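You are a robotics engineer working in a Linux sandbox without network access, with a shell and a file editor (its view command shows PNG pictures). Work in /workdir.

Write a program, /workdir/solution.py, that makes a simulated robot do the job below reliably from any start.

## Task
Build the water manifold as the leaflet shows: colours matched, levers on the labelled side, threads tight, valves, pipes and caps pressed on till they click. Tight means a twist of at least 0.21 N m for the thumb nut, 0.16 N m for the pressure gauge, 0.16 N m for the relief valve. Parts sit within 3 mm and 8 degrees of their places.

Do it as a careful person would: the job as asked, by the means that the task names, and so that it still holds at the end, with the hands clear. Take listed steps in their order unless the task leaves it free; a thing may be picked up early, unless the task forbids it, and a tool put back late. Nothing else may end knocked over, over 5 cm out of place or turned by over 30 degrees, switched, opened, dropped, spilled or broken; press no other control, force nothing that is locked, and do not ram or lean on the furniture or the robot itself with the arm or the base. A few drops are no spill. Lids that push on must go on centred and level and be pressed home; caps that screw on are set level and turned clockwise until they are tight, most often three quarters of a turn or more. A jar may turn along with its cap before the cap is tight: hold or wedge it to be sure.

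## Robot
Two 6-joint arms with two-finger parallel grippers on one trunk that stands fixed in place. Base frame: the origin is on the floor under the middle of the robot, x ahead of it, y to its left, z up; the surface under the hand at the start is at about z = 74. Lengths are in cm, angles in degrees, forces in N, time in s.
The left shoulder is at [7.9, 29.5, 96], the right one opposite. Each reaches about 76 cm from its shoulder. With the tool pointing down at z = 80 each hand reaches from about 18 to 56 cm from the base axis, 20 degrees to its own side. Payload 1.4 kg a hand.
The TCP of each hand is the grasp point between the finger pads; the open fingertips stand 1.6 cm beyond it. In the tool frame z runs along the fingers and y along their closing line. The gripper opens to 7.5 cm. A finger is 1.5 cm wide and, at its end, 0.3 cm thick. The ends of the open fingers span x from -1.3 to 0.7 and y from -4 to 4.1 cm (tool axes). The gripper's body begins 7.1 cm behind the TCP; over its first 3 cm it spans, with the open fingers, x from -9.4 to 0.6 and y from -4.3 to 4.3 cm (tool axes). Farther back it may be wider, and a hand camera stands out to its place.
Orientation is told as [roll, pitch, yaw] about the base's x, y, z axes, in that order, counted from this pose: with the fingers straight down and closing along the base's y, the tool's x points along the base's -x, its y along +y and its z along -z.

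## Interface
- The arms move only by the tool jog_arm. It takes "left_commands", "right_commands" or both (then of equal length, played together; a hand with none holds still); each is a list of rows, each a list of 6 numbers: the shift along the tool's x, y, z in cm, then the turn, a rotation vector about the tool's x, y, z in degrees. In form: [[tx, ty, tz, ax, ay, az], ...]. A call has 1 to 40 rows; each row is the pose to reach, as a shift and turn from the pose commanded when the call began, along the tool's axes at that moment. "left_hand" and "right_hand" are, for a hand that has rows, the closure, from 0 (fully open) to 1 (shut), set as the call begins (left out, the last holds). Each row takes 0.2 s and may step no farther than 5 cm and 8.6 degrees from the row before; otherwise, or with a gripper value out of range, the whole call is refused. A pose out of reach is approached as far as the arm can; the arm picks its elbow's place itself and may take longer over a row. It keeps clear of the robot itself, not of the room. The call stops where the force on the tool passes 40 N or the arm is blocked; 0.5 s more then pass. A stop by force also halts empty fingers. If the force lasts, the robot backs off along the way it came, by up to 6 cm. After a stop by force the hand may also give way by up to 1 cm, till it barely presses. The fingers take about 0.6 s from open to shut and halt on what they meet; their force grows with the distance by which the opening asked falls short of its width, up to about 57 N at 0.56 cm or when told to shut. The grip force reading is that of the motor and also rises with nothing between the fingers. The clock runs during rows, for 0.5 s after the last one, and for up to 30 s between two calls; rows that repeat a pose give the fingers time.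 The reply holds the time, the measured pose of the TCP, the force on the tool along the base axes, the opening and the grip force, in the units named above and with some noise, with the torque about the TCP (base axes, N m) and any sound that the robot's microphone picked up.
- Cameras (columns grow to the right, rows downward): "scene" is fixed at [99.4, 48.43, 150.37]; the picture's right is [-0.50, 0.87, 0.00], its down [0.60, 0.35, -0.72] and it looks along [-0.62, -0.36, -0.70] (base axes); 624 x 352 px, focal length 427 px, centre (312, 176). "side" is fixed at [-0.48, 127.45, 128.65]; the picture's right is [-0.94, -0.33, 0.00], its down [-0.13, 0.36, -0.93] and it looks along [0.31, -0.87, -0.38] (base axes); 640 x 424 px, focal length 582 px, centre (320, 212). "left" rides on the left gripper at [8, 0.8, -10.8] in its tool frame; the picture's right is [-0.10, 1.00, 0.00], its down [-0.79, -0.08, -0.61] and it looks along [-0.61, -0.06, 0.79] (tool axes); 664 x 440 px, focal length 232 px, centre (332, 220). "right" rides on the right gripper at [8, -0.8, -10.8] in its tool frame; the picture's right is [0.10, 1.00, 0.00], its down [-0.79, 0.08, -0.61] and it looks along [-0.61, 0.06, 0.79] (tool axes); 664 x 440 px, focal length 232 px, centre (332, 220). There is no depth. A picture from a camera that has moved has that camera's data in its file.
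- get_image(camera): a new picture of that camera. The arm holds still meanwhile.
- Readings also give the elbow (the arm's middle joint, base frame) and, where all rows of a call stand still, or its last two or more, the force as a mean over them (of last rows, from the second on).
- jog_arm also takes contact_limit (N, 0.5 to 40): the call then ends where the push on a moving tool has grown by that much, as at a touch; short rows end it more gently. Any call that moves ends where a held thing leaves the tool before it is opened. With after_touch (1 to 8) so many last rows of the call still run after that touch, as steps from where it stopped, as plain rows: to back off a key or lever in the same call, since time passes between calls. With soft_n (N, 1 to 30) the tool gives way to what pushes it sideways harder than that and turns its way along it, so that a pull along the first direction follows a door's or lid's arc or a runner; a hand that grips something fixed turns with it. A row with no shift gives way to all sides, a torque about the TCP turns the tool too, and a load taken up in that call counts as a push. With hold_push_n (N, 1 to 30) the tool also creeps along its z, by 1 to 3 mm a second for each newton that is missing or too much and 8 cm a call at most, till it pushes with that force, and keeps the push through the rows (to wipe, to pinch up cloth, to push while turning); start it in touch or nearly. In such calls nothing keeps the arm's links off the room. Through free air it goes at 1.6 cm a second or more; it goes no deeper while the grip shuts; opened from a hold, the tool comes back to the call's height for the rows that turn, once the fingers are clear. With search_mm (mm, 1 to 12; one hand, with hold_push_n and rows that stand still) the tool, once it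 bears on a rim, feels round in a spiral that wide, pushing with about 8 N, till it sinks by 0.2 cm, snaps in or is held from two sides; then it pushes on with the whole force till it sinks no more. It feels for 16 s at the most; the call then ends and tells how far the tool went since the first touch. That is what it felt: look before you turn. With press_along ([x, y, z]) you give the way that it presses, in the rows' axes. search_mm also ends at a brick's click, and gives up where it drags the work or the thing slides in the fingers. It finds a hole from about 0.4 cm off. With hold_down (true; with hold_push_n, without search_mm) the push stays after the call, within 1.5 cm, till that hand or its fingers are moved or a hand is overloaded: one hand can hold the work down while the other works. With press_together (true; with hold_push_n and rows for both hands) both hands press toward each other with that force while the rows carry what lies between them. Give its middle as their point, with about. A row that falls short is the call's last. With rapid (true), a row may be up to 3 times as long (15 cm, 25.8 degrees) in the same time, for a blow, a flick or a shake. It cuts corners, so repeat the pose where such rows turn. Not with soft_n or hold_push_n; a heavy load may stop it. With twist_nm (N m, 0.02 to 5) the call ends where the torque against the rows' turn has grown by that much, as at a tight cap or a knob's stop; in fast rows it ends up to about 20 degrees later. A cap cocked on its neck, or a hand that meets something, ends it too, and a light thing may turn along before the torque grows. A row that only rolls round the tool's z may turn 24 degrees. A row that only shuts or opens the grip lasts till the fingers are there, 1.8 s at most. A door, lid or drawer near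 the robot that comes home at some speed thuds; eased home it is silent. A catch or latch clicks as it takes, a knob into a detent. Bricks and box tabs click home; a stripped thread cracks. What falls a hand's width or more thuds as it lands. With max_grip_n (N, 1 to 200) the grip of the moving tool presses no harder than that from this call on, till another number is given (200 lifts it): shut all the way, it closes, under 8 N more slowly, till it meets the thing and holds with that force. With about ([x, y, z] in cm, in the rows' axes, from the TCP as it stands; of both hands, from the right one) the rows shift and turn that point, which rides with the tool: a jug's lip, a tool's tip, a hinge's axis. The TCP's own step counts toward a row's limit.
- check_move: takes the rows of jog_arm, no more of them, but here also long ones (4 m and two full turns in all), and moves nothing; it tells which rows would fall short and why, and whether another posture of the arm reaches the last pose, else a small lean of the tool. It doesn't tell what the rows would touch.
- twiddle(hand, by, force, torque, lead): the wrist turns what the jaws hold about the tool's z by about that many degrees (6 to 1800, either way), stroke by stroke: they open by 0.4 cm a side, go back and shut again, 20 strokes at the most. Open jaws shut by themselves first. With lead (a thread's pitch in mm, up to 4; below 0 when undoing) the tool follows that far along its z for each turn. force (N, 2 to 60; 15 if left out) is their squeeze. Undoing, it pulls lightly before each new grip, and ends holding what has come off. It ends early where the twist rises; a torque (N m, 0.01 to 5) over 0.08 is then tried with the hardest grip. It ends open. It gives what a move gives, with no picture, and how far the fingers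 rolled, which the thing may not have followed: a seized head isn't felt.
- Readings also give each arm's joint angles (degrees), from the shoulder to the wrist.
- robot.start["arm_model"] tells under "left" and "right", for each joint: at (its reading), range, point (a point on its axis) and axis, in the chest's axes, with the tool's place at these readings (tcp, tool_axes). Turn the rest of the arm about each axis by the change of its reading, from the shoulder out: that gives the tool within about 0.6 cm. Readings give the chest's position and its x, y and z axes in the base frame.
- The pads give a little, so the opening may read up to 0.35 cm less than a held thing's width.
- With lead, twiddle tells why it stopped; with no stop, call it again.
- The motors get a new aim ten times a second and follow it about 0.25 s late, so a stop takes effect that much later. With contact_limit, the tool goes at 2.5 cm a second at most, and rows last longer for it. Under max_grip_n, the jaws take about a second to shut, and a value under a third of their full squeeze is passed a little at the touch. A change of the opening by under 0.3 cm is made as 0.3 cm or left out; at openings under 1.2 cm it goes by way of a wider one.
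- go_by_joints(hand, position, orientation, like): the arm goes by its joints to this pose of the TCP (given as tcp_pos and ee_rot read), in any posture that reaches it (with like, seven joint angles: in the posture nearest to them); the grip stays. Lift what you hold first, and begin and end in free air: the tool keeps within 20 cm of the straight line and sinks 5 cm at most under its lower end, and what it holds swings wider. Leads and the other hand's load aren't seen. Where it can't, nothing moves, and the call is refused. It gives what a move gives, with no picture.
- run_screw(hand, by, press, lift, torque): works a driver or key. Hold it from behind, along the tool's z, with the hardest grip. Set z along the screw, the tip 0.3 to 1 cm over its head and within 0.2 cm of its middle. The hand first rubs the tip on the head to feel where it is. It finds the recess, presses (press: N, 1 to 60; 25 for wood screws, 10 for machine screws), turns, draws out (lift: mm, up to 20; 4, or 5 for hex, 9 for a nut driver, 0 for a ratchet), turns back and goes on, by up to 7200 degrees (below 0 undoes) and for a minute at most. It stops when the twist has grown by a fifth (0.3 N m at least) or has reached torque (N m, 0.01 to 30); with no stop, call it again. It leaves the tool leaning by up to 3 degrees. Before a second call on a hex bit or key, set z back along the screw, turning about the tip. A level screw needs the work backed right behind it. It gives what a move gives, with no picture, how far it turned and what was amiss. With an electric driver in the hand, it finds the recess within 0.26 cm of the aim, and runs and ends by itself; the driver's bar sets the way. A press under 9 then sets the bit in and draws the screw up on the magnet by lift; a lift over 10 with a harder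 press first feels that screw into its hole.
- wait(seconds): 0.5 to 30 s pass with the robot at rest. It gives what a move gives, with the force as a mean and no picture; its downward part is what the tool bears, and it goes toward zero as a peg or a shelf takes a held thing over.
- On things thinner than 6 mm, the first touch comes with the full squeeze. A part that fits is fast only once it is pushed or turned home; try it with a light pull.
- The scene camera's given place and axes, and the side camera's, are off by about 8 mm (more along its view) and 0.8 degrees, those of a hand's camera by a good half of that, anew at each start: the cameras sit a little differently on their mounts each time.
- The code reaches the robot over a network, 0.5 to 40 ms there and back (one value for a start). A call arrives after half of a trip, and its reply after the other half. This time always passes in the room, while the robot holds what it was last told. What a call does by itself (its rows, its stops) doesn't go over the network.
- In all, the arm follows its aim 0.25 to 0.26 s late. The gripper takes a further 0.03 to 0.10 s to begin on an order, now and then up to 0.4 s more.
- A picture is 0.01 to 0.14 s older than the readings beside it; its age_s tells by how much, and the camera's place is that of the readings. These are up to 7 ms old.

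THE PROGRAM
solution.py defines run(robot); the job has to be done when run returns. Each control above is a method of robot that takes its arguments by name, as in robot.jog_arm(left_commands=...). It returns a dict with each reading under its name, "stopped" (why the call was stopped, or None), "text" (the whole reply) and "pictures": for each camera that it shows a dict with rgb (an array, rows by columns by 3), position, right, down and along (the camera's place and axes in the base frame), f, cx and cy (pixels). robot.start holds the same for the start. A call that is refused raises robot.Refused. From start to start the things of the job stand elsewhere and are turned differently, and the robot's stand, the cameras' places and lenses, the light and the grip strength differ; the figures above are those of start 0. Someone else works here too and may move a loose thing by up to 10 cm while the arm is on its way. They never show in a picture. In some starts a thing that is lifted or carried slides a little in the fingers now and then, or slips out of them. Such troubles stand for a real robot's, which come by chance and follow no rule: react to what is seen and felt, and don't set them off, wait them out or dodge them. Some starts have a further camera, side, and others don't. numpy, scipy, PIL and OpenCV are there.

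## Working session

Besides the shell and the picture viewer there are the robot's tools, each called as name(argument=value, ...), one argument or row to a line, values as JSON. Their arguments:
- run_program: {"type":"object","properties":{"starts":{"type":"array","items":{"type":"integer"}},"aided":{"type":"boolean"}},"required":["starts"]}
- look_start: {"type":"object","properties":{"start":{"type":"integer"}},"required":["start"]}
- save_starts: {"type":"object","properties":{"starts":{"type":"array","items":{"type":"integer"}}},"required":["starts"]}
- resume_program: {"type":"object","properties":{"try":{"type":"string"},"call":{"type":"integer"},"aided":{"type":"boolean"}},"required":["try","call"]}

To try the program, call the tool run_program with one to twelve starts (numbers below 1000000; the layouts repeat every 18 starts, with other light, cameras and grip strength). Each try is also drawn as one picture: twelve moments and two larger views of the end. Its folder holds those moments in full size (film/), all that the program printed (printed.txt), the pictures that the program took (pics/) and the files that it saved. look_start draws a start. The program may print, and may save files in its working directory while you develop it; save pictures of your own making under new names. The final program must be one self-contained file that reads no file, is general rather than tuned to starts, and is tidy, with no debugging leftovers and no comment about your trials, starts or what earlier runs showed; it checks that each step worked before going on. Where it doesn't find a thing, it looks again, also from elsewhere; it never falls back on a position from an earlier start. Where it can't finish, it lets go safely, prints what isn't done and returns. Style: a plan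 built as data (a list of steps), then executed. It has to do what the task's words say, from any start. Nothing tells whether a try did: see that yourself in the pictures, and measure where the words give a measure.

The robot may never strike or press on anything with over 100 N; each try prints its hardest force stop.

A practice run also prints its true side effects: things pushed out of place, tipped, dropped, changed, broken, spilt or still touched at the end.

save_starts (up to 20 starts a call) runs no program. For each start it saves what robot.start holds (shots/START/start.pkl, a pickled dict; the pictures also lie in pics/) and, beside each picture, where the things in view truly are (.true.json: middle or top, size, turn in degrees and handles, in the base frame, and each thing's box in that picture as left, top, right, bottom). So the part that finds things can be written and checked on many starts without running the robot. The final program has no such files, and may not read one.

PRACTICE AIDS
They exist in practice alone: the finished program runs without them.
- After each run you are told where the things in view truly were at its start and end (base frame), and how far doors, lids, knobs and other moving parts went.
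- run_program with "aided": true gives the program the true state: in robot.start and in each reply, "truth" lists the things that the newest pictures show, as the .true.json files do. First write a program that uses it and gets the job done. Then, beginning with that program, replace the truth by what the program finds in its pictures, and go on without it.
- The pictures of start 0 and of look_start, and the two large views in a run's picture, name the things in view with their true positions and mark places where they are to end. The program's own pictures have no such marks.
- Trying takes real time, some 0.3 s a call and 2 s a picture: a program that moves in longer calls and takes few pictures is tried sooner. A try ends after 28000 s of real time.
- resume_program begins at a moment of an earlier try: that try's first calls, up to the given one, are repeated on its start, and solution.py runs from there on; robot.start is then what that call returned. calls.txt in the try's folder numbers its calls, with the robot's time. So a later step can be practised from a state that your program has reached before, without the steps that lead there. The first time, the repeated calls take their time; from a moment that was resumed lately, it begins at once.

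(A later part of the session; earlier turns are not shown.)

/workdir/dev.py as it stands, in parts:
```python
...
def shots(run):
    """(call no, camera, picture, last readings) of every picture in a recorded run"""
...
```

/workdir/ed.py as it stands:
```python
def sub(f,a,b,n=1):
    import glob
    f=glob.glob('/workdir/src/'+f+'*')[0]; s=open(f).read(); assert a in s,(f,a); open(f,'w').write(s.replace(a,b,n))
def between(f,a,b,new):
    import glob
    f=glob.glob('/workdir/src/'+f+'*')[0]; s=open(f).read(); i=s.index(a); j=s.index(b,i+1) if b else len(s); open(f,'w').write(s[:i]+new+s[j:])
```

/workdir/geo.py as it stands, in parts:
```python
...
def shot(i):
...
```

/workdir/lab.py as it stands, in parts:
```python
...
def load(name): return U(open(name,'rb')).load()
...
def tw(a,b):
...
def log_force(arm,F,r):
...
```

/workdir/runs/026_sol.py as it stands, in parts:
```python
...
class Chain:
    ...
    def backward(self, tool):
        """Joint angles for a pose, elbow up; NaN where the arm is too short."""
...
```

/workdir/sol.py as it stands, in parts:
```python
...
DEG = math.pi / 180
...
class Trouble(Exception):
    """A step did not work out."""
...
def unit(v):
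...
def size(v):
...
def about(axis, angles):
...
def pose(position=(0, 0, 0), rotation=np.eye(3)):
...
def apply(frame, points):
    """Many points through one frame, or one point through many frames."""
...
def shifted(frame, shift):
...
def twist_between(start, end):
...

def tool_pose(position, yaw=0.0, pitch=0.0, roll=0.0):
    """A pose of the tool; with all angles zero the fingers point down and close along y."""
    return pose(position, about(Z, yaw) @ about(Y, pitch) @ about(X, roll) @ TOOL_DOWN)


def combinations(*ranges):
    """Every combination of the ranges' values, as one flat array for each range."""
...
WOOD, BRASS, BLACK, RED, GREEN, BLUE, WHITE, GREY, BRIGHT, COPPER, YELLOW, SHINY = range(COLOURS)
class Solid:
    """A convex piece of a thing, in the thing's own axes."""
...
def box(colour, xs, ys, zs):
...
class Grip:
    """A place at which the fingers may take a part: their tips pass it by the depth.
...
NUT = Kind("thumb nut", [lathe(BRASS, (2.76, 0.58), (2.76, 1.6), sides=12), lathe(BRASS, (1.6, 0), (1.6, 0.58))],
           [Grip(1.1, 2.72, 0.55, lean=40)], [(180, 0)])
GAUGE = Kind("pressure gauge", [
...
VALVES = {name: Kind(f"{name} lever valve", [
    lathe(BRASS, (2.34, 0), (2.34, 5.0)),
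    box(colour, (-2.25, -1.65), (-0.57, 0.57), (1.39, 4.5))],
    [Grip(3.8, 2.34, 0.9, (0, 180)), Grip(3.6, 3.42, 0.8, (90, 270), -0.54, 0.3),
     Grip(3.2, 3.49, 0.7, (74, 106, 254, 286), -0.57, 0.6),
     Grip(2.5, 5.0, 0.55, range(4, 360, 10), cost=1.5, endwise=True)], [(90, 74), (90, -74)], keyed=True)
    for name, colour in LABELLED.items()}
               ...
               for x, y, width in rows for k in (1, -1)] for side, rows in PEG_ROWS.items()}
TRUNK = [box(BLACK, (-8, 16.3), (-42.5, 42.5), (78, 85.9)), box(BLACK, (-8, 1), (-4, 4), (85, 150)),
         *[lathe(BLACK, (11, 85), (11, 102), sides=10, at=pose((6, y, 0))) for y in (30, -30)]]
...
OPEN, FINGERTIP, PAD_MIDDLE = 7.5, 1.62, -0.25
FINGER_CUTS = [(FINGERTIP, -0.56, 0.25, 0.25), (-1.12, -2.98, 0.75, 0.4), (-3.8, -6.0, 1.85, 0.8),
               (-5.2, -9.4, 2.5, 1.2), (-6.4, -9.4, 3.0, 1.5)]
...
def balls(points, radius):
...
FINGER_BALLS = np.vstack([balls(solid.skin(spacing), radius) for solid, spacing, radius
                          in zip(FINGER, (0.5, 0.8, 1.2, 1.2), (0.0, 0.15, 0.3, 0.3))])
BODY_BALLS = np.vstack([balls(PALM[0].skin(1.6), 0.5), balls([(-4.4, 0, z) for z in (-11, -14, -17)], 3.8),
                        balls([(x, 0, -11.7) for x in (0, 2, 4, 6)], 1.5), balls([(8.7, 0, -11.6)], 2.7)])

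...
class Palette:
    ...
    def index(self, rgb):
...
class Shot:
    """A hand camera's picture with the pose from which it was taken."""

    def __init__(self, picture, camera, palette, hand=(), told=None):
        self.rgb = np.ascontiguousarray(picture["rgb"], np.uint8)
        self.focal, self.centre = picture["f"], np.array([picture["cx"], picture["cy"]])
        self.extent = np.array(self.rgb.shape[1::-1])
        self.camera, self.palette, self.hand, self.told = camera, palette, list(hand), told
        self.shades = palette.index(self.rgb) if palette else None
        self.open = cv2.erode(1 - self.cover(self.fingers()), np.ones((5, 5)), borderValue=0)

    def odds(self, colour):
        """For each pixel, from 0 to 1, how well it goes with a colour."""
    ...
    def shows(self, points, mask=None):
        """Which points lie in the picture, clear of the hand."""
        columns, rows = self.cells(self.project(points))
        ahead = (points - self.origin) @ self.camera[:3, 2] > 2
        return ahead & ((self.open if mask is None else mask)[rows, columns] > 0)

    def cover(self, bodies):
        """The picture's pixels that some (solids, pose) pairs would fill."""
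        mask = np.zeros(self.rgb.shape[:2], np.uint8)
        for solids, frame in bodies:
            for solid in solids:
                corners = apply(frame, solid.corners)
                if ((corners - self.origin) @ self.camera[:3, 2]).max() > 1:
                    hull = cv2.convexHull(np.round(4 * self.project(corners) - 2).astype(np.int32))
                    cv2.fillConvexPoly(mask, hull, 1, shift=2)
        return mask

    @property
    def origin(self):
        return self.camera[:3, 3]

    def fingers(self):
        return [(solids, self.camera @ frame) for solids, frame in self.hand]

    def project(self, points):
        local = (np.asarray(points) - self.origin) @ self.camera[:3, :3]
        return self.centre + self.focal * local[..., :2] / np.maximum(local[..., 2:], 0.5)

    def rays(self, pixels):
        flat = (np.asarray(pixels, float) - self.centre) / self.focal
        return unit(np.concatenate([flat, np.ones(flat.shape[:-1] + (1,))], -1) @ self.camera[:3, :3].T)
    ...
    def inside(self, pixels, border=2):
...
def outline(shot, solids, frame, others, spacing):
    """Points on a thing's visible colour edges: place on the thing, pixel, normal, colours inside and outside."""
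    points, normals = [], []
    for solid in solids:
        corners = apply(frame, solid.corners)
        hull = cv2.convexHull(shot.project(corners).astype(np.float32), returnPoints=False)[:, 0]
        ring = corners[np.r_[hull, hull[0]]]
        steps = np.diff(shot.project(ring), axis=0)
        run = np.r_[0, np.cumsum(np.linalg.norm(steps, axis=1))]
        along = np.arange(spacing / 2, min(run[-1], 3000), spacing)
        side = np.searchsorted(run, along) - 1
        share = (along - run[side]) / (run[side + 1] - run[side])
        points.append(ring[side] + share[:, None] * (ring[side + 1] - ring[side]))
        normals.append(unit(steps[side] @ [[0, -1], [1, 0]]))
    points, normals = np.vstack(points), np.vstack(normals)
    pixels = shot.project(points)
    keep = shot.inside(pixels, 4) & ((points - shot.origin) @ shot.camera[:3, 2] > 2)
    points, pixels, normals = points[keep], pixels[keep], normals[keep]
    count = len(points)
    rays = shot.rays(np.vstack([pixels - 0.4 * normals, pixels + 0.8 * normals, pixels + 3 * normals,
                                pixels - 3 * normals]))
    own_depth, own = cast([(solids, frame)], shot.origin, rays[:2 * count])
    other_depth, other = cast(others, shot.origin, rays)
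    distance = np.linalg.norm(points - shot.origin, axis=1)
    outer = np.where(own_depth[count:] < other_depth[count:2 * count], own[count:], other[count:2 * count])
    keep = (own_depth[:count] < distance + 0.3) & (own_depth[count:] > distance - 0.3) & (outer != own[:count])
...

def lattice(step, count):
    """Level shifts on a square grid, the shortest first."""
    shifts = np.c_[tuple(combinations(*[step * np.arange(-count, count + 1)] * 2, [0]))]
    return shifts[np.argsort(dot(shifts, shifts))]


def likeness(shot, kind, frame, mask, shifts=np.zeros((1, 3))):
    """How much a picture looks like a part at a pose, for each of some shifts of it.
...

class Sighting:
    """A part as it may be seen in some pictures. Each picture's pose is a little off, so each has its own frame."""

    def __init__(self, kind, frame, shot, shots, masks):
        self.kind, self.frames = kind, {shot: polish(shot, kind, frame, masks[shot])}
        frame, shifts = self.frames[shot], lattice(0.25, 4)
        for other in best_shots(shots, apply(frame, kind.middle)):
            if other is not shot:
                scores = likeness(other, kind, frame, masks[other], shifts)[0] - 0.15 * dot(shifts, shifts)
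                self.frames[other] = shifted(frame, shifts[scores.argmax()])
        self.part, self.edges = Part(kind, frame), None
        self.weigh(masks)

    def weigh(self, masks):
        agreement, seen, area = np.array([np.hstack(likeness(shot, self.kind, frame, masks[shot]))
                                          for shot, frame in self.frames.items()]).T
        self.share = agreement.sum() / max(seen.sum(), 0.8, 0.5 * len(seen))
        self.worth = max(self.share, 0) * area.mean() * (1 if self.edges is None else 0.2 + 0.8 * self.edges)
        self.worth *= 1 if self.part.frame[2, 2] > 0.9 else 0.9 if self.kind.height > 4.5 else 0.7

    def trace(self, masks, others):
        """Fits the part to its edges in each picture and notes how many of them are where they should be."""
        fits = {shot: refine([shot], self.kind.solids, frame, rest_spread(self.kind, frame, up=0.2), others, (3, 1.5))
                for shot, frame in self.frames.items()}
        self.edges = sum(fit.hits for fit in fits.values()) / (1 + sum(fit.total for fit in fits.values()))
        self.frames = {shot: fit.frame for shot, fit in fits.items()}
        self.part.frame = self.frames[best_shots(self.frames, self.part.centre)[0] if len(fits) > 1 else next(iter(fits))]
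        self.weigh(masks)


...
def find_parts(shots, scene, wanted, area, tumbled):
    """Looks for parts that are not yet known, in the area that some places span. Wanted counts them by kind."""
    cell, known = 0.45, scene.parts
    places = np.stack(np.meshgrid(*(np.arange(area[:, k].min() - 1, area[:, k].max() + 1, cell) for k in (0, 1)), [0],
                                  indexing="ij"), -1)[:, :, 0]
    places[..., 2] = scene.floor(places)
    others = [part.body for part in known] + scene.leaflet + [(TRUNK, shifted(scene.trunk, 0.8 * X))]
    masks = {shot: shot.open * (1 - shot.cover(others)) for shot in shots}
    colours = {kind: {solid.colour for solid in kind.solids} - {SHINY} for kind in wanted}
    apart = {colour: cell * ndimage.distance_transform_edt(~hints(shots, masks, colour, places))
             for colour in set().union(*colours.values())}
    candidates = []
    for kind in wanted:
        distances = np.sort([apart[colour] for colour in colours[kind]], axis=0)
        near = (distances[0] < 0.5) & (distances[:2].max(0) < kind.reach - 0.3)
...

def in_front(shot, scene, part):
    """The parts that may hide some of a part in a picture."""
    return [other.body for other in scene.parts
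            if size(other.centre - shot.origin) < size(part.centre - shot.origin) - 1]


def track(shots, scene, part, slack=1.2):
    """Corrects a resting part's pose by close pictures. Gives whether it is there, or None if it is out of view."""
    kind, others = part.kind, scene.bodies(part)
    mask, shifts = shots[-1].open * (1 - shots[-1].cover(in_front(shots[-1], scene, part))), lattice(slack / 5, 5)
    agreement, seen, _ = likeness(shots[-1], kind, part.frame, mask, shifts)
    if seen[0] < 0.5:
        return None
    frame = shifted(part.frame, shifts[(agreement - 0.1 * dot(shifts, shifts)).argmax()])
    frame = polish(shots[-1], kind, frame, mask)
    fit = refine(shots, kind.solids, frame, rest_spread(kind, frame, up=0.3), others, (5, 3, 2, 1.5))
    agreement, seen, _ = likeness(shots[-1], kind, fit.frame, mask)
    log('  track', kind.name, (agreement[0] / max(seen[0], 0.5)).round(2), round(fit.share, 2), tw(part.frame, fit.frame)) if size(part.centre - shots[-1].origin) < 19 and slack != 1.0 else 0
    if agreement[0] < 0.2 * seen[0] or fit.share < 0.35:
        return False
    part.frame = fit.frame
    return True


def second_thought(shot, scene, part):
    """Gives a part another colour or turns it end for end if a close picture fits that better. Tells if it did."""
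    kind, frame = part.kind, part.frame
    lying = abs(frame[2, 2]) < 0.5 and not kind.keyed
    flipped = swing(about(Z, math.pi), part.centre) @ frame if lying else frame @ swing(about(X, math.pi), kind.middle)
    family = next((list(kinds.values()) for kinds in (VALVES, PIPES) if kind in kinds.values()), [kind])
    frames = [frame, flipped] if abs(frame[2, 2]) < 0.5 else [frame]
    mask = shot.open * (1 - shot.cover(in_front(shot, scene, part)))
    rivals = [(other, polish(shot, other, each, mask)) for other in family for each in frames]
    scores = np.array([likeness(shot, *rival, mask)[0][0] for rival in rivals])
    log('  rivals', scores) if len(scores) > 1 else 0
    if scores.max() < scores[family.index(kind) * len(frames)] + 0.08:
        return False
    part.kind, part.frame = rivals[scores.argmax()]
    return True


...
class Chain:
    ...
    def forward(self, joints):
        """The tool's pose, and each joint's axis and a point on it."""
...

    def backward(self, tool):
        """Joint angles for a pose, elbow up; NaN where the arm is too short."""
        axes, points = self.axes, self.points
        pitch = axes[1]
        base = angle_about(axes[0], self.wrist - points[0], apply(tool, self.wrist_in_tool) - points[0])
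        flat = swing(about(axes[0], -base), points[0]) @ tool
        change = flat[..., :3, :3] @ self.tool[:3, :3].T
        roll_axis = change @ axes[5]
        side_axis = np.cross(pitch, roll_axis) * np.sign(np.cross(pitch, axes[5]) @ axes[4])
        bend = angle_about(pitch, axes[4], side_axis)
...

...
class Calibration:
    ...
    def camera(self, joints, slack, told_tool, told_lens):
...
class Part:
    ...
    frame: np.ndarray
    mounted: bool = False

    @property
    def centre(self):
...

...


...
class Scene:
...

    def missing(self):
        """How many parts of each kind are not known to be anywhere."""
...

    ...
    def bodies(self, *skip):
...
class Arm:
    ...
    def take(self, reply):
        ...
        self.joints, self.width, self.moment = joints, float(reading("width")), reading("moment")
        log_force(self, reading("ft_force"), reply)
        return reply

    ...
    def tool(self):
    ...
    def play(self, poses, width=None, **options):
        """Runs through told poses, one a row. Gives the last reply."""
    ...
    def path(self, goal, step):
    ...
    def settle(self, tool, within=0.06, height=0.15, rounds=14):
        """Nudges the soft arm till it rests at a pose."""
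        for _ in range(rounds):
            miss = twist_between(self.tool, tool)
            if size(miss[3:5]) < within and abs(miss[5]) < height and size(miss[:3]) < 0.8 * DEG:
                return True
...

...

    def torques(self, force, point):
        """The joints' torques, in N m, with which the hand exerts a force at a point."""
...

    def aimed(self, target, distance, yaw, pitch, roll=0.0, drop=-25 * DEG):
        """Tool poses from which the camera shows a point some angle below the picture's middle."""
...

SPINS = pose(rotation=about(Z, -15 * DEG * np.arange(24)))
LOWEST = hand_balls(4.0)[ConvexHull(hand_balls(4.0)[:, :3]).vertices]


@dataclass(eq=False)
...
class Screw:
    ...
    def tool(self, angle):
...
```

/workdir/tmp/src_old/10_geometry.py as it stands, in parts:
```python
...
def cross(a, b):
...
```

```bash
cd /workdir && cat > tmp/q3.py <<'E'
from lab import *
H=pickle.load(open('tmp/hist.pkl','rb'))
job=load('runs/026_start36/ck_629.pkl')[1]
ch={a.side:a.chain for a in job.arms}
for lo,hi in ((262,292),(440,472),(538,560),(660,690),(790,815)):
    print()
    for n,side,C,T,r,rows in H:
        if lo<=n<=hi and (rows>1 or n%4==0):
            print(n,side[0],rows,'w',r[side+'_width'],'cmd-told',tw(T,C),'dq',(ch[side].backward(C)-ch[side].backward(T))/DEG)
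E
./py tmp/q3.py 2>&1 | head -100
```

```text
264 l 22 w 2.68 cmd-told [-0.01  0.04 -0.3   0.02 -0.14 -0.14] dq [ 0.18  0.27 -0.09 -0.12 -0.04 -0.11]
267 l 2 w 2.68 cmd-told [-0.08  0.03 -0.18 -0.07 -0.06 -0.07] dq [ 0.08 -0.03  0.23 -0.18 -0.1  -0.08]
268 l 1 w 2.68 cmd-told [-0.07 -0.05 -0.09 -0.09 -0.13 -0.08] dq [ 0.18 -0.08  0.34 -0.33 -0.03  0.1 ]
272 l 1 w 2.68 cmd-told [-0.11  0.07  0.08 -0.08 -0.06 -0.16] dq [ 0.06  0.06  0.32 -0.36 -0.1   0.16]
276 l 1 w 2.68 cmd-told [-0.23 -0.12  0.11  0.07 -0.04 -0.18] dq [-0.05  0.21  0.13 -0.53 -0.17  0.09]
278 l 2 w 2.68 cmd-told [-0.4  -0.22  0.01  0.06 -0.09 -0.75] dq [-0.04  0.74  0.74 -1.81 -0.32  0.03]
280 l 15 w 2.68 cmd-told [-0.26  0.13 -0.07  0.02 -0.07 -0.03] dq [-0.02  0.15 -0.19  0.12 -0.28 -0.12]
281 l 11 w 4.28 cmd-told [-0.01 -0.36  0.48  0.09 -0.04  0.23] dq [ 0.06 -0.35  0.02 -0.1   0.18  0.52]
284 l 15 w 2.57 cmd-told [-0.17 -0.14 -0.33  0.08 -0.22  0.18] dq [ 0.21 -0.07 -0.34  0.26 -0.12 -0.13]
285 l 11 w 4.27 cmd-told [ 0.12 -0.39  0.21  0.11 -0.04  0.18] dq [ 0.11 -0.25 -0.01 -0.12  0.28  0.28]
286 l 15 w 2.52 cmd-told [-0.66  0.22 -0.25  0.03 -0.21  0.23] dq [-0.02 -0.03 -0.55  0.69 -0.68 -0.32]
287 l 11 w 4.32 cmd-told [-0.1  -0.42  0.18  0.06 -0.02  0.14] dq [ 0.   -0.36  0.28 -0.37  0.05  0.18]
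288 l 15 w 2.66 cmd-told [-0.26  0.34 -0.52  0.07 -0.05  0.12] dq [-0.1   0.29 -0.81  0.92 -0.3  -0.65]
289 l 11 w 4.27 cmd-told [-0.05 -0.5   0.11 -0.01 -0.15  0.23] dq [ 0.24 -0.58  0.42 -0.38  0.15  0.33]
290 l 15 w 2.66 cmd-told [-0.48  0.13 -0.35  0.05 -0.16  0.26] dq [-0.   -0.08 -0.53  0.69 -0.48 -0.4 ]
291 l 11 w 4.27 cmd-told [ 0.06 -0.66  0.25  0.1  -0.06  0.25] dq [ 0.14 -0.55  0.33 -0.45  0.3   0.35]
292 l 15 w 2.5 cmd-told [-0.35  0.17 -0.37  0.07 -0.07  0.23] dq [-0.09  0.01 -0.6   0.77 -0.35 -0.5 ]

440 r 2 w 2.66 cmd-told [-0.29  1.35  0.16 -0.54 -0.11 -0.96] dq [ 0.04  0.96  0.63 -0.22 -0.32 -0.11]
441 r 2 w 2.66 cmd-told [-0.44  1.6   0.14 -0.61 -0.17 -1.03] dq [ 0.02  1.1   0.55  0.01 -0.3  -0.11]
442 r 2 w 2.66 cmd-told [-0.35  1.65  0.04 -0.51 -0.1  -0.55] dq [ 0.02  0.91 -0.29  1.03 -0.39 -0.01]
443 r 2 w 2.66 cmd-told [-0.25  1.49  0.08 -0.46 -0.06 -0.44] dq [ 0.02  0.79 -0.34  1.02 -0.41 -0.06]
444 r 2 w 2.68 cmd-told [-0.12  1.45  0.16 -0.3  -0.03 -0.76] dq [-0.07  1.36 -0.57  0.63 -0.52 -0.22]
446 r 15 w 2.68 cmd-told [-0.79  0.36 -0.47 -0.12 -0.11 -0.1 ] dq [ 0.17  0.3  -0.33  0.63  0.7   0.48]
447 r 11 w 4.28 cmd-told [ 0.2   0.45  0.19  0.07 -0.11 -0.31] dq [-0.33  0.65 -0.39  0.2  -0.39 -0.52]
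448 r 1 w 4.28 cmd-told [ 0.2   0.63  0.22  0.08 -0.02 -0.42] dq [-0.26  0.98 -0.71  0.33 -0.47 -0.48]
450 r 15 w 2.54 cmd-told [-0.36  0.11 -0.57 -0.08 -0.05 -0.2 ] dq [ 0.11  0.21  0.13 -0.16  0.44  0.59]
451 r 11 w 4.32 cmd-told [ 0.18  0.67  0.34  0.03  0.04 -0.25] dq [-0.16  0.81 -0.85  0.7  -0.47 -0.49]
452 r 15 w 2.65 cmd-told [-0.31  0.19 -0.44 -0.1  -0.15 -0.29] dq [-0.04  0.23  0.32 -0.29  0.3   0.34]
453 r 11 w 4.25 cmd-told [ 0.31  0.85  0.26  0.02  0.08 -0.28] dq [-0.18  0.96 -1.05  0.84 -0.66 -0.43]
455 r 15 w 2.68 cmd-told [-0.48  0.29 -0.44 -0.09 -0.07 -0.25] dq [ 0.1   0.41 -0.11  0.12  0.44  0.45]
456 r 11 w 4.28 cmd-told [ 0.05  0.7   0.46 -0.    0.04 -0.26] dq [-0.1   0.85 -0.9   0.81 -0.37 -0.56]
457 r 15 w 2.52 cmd-told [-0.39  0.45 -0.29 -0.1  -0.13 -0.34] dq [-0.03  0.52 -0.09  0.12  0.21  0.21]
458 r 11 w 4.32 cmd-told [ 0.59  0.57  0.36 -0.04  0.04 -0.26] dq [-0.24  0.47 -0.2   0.14 -0.8  -0.6 ]
460 r 15 w 2.66 cmd-told [-0.48  0.29 -0.64 -0.11 -0.1  -0.26] dq [ 0.08  0.36 -0.01  0.04  0.49  0.62]
461 r 11 w 4.27 cmd-told [ 0.24  0.37  0.36 -0.06  0.09 -0.25] dq [-0.01  0.44 -0.16  0.05 -0.39 -0.37]
462 r 15 w 2.68 cmd-told [-0.35  0.32 -0.41 -0.14 -0.11 -0.27] dq [ 0.03  0.29  0.14 -0.04  0.28  0.38]
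463 r 11 w 4.28 cmd-told [ 0.2   0.45  0.39 -0.02  0.18 -0.29] dq [ 0.07  0.7  -0.55  0.26 -0.38 -0.31]
464 r 15 w 2.52 cmd-told [-0.44  0.37 -0.61 -0.15 -0.06 -0.3 ] dq [0.12 0.4  0.02 0.02 0.41 0.65]
465 r 11 w 4.32 cmd-told [ 0.19  0.67  0.54 -0.04  0.16 -0.27] dq [ 0.02  0.81 -0.81  0.65 -0.47 -0.51]
467 r 15 w 2.54 cmd-told [ 0.    0.13 -0.22 -0.08  0.11 -0.24] dq [ 0.16  0.29  0.11 -0.33  0.04  0.38]
468 r 11 w 4.34 cmd-told [ 0.29  0.5   0.59 -0.08  0.21 -0.23] dq [ 0.1   0.57 -0.47  0.35 -0.49 -0.49]
469 r 15 w 2.65 cmd-told [-0.39  0.24 -0.44 -0.13  0.07 -0.21] dq [ 0.27  0.34 -0.09  0.06  0.42  0.63]
470 r 11 w 4.25 cmd-told [ 0.46  0.61  0.19 -0.08  0.16 -0.28] dq [-0.03  0.57 -0.34  0.17 -0.68 -0.2 ]
471 r 15 w 2.68 cmd-told [-0.34  0.54 -0.26 -0.17 -0.03 -0.28] dq [ 0.1   0.46 -0.15  0.28  0.15  0.33]
472 r 11 w 4.28 cmd-told [ 0.55  0.66  0.39 -0.1   0.17 -0.3 ] dq [-0.05  0.59 -0.32  0.19 -0.79 -0.42]

539 r 3 w 2.54 cmd-told [ 0.95 -1.   -0.02  0.28  0.4   0.64] dq [ 0.15 -0.89  0.05 -0.44 -0.52  0.15]
540 r 3 w 2.54 cmd-told [ 0.81 -0.75 -0.01  0.12  0.23 -0.58] dq [ 0.04 -0.15  1.57 -2.42 -0.48  0.04]
542 r 18 w 2.52 cmd-told [ 0.49  0.02 -0.56 -0.1   0.11 -0.03] dq [ 0.04 -0.23  0.64 -0.59 -0.43  0.63]
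543 r 13 w 3.02 cmd-told [ 0.14  0.48  0.4  -0.11  0.14 -0.16] dq [ 0.14  0.54 -0.55  0.42 -0.3  -0.27]
544 r 1 w 3.01 cmd-told [ 0.1   0.74  0.65 -0.25  0.21 -0.31] dq [ 0.27  0.74 -0.52  0.46 -0.35 -0.39]
547 r 18 w 2.66 cmd-told [ 0.71  0.12  0.05 -0.24  0.36 -0.21] dq [ 0.3   0.02  0.7  -0.86 -0.69  0.29]
548 r 13 w 3.08 cmd-told [ 0.61  0.98  0.69 -0.42  0.29 -0.17] dq [ 0.25  0.35 -0.02  0.38 -0.92 -0.47]
551 r 18 w 2.63 cmd-told [ 1.03  0.52  0.58 -0.4   0.54 -0.24] dq [ 0.4   0.22  0.5  -0.57 -1.15 -0.1 ]
552 r 13 w 3.02 cmd-told [ 0.61  1.3   0.6  -0.47  0.44 -0.18] dq [ 0.39  0.71 -0.6   0.89 -1.04 -0.23]
556 r 18 w 2.5 cmd-told [ 1.35  0.82  0.71 -0.53  0.78 -0.25] dq [ 0.61  0.33  0.39 -0.41 -1.55  0.02]
557 r 13 w 3.01 cmd-told [ 0.74  2.    1.1  -0.75  0.57 -0.24] dq [ 0.56  1.01 -0.88  1.49 -1.42 -0.56]
560 r 1 w 3.01 cmd-told [ 1.29  2.56  0.75 -0.97  0.72 -0.45] dq [ 0.56  1.15 -0.44  1.21 -2.14 -0.27]

660 l 1 w 4.46 cmd-told [-0.54 -0.52 -1.13 -0.22 -0.17  0.02] dq [ 0.12 -0.84  1.4  -1.44 -0.74 -0.77]
664 l 1 w 4.46 cmd-told [-0.46 -0.42 -1.08 -0.26 -0.14 -0.04] dq [ 0.12 -0.73  1.39 -1.4  -0.68 -0.74]
665 l 2 w 4.46 cmd-told [-0.38 -0.31 -1.03 -0.22 -0.14 -0.67] dq [ 0.11  0.13  1.77 -2.5  -0.64 -0.72]
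667 l 27 w 4.46 cmd-told [-0.61  0.51 -0.25 -0.19 -0.15 -0.01] dq [-0.01  0.14 -0.07  0.46 -0.66 -0.41]
668 l 19 w 6.07 cmd-told [ 0.12  0.61 -0.61 -0.47 -0.13 -0.22] dq [ 0.33 -0.16  0.58  0.15 -0.25 -0.18]
671 l 27 w 4.5 cmd-told [-0.32  0.65 -1.39 -0.46 -0.15 -0.02] dq [ 0.21  0.06  0.09  1.03 -0.29 -1.39]
672 l 19 w 6.1 cmd-told [-0.21  0.48 -0.82 -0.37 -0.24 -0.13] dq [ 0.31 -0.18  0.44  0.03 -0.59 -0.27]
674 l 27 w 4.46 cmd-told [-0.22  0.4  -2.09 -0.43 -0.13 -0.11] dq [ 0.26  0.16  0.1   1.03 -0.04 -2.09]
675 l 19 w 6.07 cmd-told [-0.13  0.49 -0.77 -0.43 -0.2  -0.12] dq [ 0.32 -0.29  0.56  0.06 -0.5  -0.25]
676 l 1 w 6.07 cmd-told [-0.19  0.41 -1.08 -0.45 -0.28 -0.1 ] dq [ 0.4  -0.35  0.66 -0.11 -0.62 -0.45]
677 l 27 w 4.45 cmd-told [-0.18  0.48 -1.44 -0.45 -0.15 -0.08] dq [ 0.28 -0.03  0.36  0.7  -0.12 -1.33]
678 l 19 w 6.05 cmd-told [ 0.2   0.51 -0.66 -0.45 -0.18 -0.18] dq [ 0.44 -0.14  0.49  0.17 -0.12 -0.18]
680 l 27 w 4.48 cmd-told [-0.2   0.68 -1.33 -0.5  -0.25  0.01] dq [ 0.4   0.    0.12  0.99 -0.22 -1.09]
681 l 19 w 6.08 cmd-told [-0.13  0.39 -0.67 -0.42 -0.25 -0.18] dq [ 0.41 -0.19  0.63 -0.16 -0.36 -0.09]
684 l 27 w 4.48 cmd-told [ 0.02  0.67 -0.98 -0.52 -0.24 -0.1 ] dq [ 0.46 -0.05  0.43  0.55 -0.07 -0.61]
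685 l 19 w 6.08 cmd-told [-0.07  0.69 -0.81 -0.43 -0.13 -0.2 ] dq [ 0.21 -0.13  0.48  0.17 -0.59 -0.37]
687 l 27 w 4.45 cmd-told [-0.23  0.6  -1.48 -0.52 -0.2  -0.06] dq [ 0.33 -0.05  0.37  0.82 -0.2  -1.34]
688 l 19 w 6.05 cmd-told [-0.06  0.59 -0.51 -0.5  -0.12 -0.18] dq [ 0.29 -0.29  0.68  0.11 -0.37 -0.05]

790 r 2 w 2.66 cmd-told [-0.15  0.02 -1.12  0.11 -0.17 -0.04] dq [ 0.18 -0.05  0.17 -0.11  1.3   0.18]
791 r 2 w 2.66 cmd-told [-0.11 -0.08 -0.92  0.18 -0.06  0.01] dq [ 0.23  0.01 -0.08 -0.02  1.15  0.14]
792 r 2 w 2.66 cmd-told [ 0.43 -0.67 -1.32  0.27 -0.05  0.43] dq [ 0.29 -0.31  0.12 -0.82  1.53  0.58]
793 r 2 w 2.66 cmd-told [ 0.06  0.07 -1.54  0.14 -0.05 -0.11] dq [ 0.51  0.32  0.12 -0.64  1.98  0.59]
794 r 21 w 2.66 cmd-told [-0.18 -0.72 -0.73 -0.1   0.32  0.29] dq [ 0.49  2.07 -3.89  6.82  0.37  5.47]
795 r 15 w 4.27 cmd-told [-0.8   0.36 -0.85  0.06 -0.09 -0.11] dq [ 0.36 -0.57 -0.04  1.39  1.32 -0.37]
796 r 1 w 4.27 cmd-told [-0.33  0.08 -0.95  0.03 -0.12  0.08] dq [ 0.28 -0.58  0.25  0.52  1.26  0.02]
799 r 21 w 2.66 cmd-told [-0.62 -0.98 -0.83 -0.05  0.24  0.54] dq [ 0.46  2.19 -4.41  8.    0.83  6.1 ]
800 r 15 w 4.27 cmd-told [-0.47  0.39 -0.98  0.06 -0.14 -0.1 ] dq [ 0.25 -0.4   0.08  0.86  1.26 -0.02]
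802 r 21 w 2.66 cmd-told [-0.3  -0.57 -0.91 -0.03  0.18  0.29] dq [ 0.28  2.09 -3.96  6.96  0.35  5.36]
803 r 15 w 4.27 cmd-told [-0.43  0.16 -0.67  0.07 -0.08 -0.03] dq [ 0.2  -0.35 -0.    0.73  0.92 -0.16]
804 r 1 w 4.27 cmd-told [-0.33  0.25 -0.96  0.11 -0.06 -0.01] dq [ 0.32 -0.37 -0.03  0.71  1.3   0.09]
805 r 21 w 2.66 cmd-told [-0.2  -0.72 -0.73 -0.01  0.13  0.28] dq [ 0.24  1.63 -3.09  5.55  0.44  4.52]
806 r 15 w 4.27 cmd-told [-0.38  0.48 -0.6   0.12 -0.08 -0.05] dq [ 0.1  -0.44 -0.23  1.26  0.71 -0.02]
808 r 1 w 4.27 cmd-told [ 0.09 -0.3  -1.24  0.14 -0.06  0.25] dq [ 0.38 -0.41  0.23 -0.3   1.58  0.38]
810 r 21 w 2.66 cmd-told [-0.38 -0.66 -0.62 -0.04  0.24  0.34] dq [ 0.37  1.78 -3.46  6.07  0.5   4.64]
811 r 15 w 4.27 cmd-told [-0.59  0.03 -0.65  0.08 -0.01 -0.05] dq [ 0.36 -0.29 -0.08  0.76  1.11 -0.33]
812 r 1 w 4.27 cmd-told [-0.66  0.21 -1.04  0.01 -0.04 -0.13] dq [ 0.54 -0.34  0.15  0.71  1.65 -0.19]
813 r 21 w 2.66 cmd-told [-0.11 -0.5  -0.72 -0.06  0.24  0.21] dq [ 0.33  1.81 -3.41  5.9   0.21  4.67]
814 r 15 w 4.27 cmd-told [-0.23  0.2  -0.59  0.03 -0.06  0.08] dq [ 0.18 -0.58  0.08  0.76  0.78  0.04]
```

```bash
cd /workdir && cp sol.py runs/026_sol_final.py && ./py - <<'E'
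from ed import *
# --- parts
sub('25',"[(90, 74), (90, -74)], keyed=True)","[(90, 106), (90, -106)], keyed=True)")
sub('25',"[Grip(1.1, 2.72, 0.55, lean=40)]","[Grip(1.2, 2.72, 0.45, lean=40)]")
between('25',"FINGER_CUTS =","PALM =",'''

def finger(front, backs):
    """A finger's pieces from its tip on, given where its front edge is and where its back edge is at each cut."""
    cuts = list(zip((FINGERTIP, -1.12, -3.8, -5.2, -6.4), backs, (0.25, 0.75, 1.85, 2.5, 3.0), (0.25, 0.4, 0.8, 1.2, 1.5)))
    return [Solid([corner for z, back, front_y, back_y in pair
                   for corner in [(front, 0, z), (front, front_y, z), (back, 0, z), (back, back_y, z)]], BLACK)
            for pair in zip(cuts, cuts[1:])]


FINGER = finger(0.55, (-0.56, -2.98, -6.0, -9.4, -9.4))
FINGER_ROOM = finger(0.65, (-0.72, -4.0, -7.3, -9.4, -9.4))
''')
sub('25',"in zip(FINGER, (0.5, 0.8, 1.2, 1.2)","in zip(FINGER_ROOM, (0.45, 0.8, 1.2, 1.2)")
sub('25',"balls([(8.7, 0, -11.6)], 2.7)","balls([(8.7, 0, -11.6)], 3.4)")
sub('25',"TRUNK = [box(BLACK, (-8, 16.3),","BEAM_FRONT = 16.3\nTRUNK = [box(BLACK, (-8, BEAM_FRONT),")
# --- geometry
sub('10','''def tool_pose(''','''def leaning(tool):
    """How far the fingers point away from straight down."""
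    return np.arccos(-tool[..., 2, 2].clip(-1, 1))


def tool_pose(''')
# --- vision: near clipping
sub('30','''                corners = apply(frame, solid.corners)
                if ((corners - self.origin) @ self.camera[:3, 2]).max() > 1:
''','''                corners = self.ahead(apply(frame, solid.corners))
                if len(corners):
''')
sub('30','''    @property
    def origin(self):''','''    def depth(self, points):
        return (points - self.origin) @ self.camera[:3, 2]

    def ahead(self, corners):
        """The corners of that piece of a convex solid which lies well before the camera."""
        depth = self.depth(corners) - self.NEAR
        front, back = combinations(np.flatnonzero(depth > 0), np.flatnonzero(depth <= 0))
        shares = depth[front] / (depth[front] - depth[back])
        return np.vstack([corners[depth > 0], corners[front] + shares[:, None] * (corners[back] - corners[front])])

    @property
    def origin(self):''')
sub('30','''with the pose from which it was taken."""
''','''with the pose from which it was taken."""

    NEAR = 2.0
''')
sub('30','''        ahead = (points - self.origin) @ self.camera[:3, 2] > 2
        return ahead & ((self.open''','''        return (self.depth(points) > self.NEAR) & ((self.open''')
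between('30',"    points, normals = [], []\n    for solid in solids:","    points, pixels, normals = points[keep]",'''    points, normals = [np.zeros((0, 3))], [np.zeros((0, 2))]
    for solid in solids:
        corners = shot.ahead(apply(frame, solid.corners))
        if not len(corners):
            continue
        hull = cv2.convexHull(shot.project(corners).astype(np.float32), returnPoints=False)[:, 0]
        ring = corners[np.r_[hull, hull[0]]]
        steps, depths = np.diff(shot.project(ring), axis=0), shot.depth(ring)
        run = np.r_[0, np.cumsum(np.linalg.norm(steps, axis=1))]
        along = np.arange(spacing / 2, run[-1], spacing)
        side = np.searchsorted(run, along) - 1
        share = (along - run[side]) / (run[side + 1] - run[side])
        share = share * depths[side] / (share * depths[side] + (1 - share) * depths[side + 1])
        points.append(ring[side] + share[:, None] * (ring[side + 1] - ring[side]))
        normals.append(unit(steps[side] @ [[0, -1], [1, 0]]))
    points, normals = np.vstack(points), np.vstack(normals)
    pixels = shot.project(points)
    keep = shot.inside(pixels, 4) & (shot.depth(points) > shot.NEAR + 0.5)
''')
# --- detect
sub('35','''class Sighting:''','''def turn_lever(shot, kind, frame, mask):
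    """Turns a valve about its axis till its lever is where the picture shows it. Other parts stay as they are."""
    if kind not in VALVES.values():
        return frame
    turns = np.arange(-60, 61, 5) * DEG
    frames = frame @ pose(rotation=about(Z, turns))
    return frames[np.argmax([likeness(shot, kind, each, mask)[0][0] for each in frames] - 0.15 * abs(turns))]


class Sighting:''')
sub('35',"+ scene.leaflet + [(TRUNK, shifted(scene.trunk, 0.8 * X))]","+ scene.leaflet + [scene.beam]")
between('35',"def in_front(","def track(",'''def clear_view(shot, scene, part):
    """The pixels of a picture in which nothing can stand before a part."""
    nearer = [other.body for other in scene.parts
              if size(other.centre - shot.origin) < size(part.centre - shot.origin) - 1]
    return shot.open * (1 - shot.cover(nearer + [scene.beam] * int(shot.origin[0] < part.centre[0])))


''')
sub('35','''    kind, others = part.kind, scene.bodies(part)
    mask, shifts = shots[-1].open * (1 - shots[-1].cover(in_front(shots[-1], scene, part))), lattice(slack / 5, 5)
''','''    kind, others = part.kind, [scene.beam, *scene.bodies(part)]
    mask, shifts = clear_view(shots[-1], scene, part), lattice(slack / 5, 5)
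''')
sub('35','''"""Gives a part another colour or turns it end for end if a close picture fits that better. Tells if it did."""''','''"""Gives a part another colour or turns it round if a close picture fits that better. Tells if it did."""''')
sub('35','''    mask = shot.open * (1 - shot.cover(in_front(shot, scene, part)))
''','''    if frame[2, 2] > 0.9 and kind in VALVES.values():
        frames = frame @ SPINS
    mask = clear_view(shot, scene, part)
''')
sub('35',"    log('  rivals', scores) if len(scores) > 1 else 0","    log('  rivals', scores.reshape(len(family), -1).max(1), scores.reshape(len(family), -1)[family.index(kind)]) if len(scores) > 1 else 0")
sub('70','SPINS = pose(rotation=about(Z, -15 * DEG * np.arange(24)))\n','')
sub('35','def lattice(','SPINS = pose(rotation=about(Z, -15 * DEG * np.arange(24)))\n\n\ndef lattice(')
# --- scene
sub('45','''    mounted: bool = False
''','''    mounted: bool = False
    clicked: bool = False
''')
sub('45','''    def missing(self):''','''    @property
    def beam(self):
        """The robot's body as it may hide things from a camera."""
        return TRUNK, shifted(self.trunk, (0.8, 0, 0.4))

    def missing(self):''')
# --- chain
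sub('40','''    def backward(self, tool):''','''    def levers(self, joints, point):
        """Each joint's torque, in N m, for each newton with which the hand pushes down at a point."""
        _, axes, points = self.forward(joints)
        return -np.cross(axes, point - points)[..., 2] / 100

    def most_push(self, joints, point):
        """The push at a point beyond which the wrist gives way so far that the arm counts as blocked."""
        return 11 * DEG / abs(self.levers(joints, point) / self.STIFFNESS)[..., 3:].max(-1)

    def backward(self, tool):''')
# --- motion
sub('50','''        log_force(self''','''        if self.held and any(sound in reply["text"] for sound in ("snap", "click")):
            self.held.clicked = True
        log_force(self''')
between('50',"    def torques(","    def aimed(","")
sub('50','''        for _ in range(rounds):
            miss = twist_between(self.tool, tool)
''','''        lead = self.command - self.told
        for _ in range(rounds):
            if size((self.command - self.told - lead)[:3, 3]) > 1.8:
                self.play(self.path(self.told, 1.0))
                raise Trouble(f"the {self.side} hand is held up by something")
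            miss = twist_between(self.tool, tool)
''')
E
grep -n "in_front\|FINGER_CUTS" src/*.py
```

```text
(no output)
```

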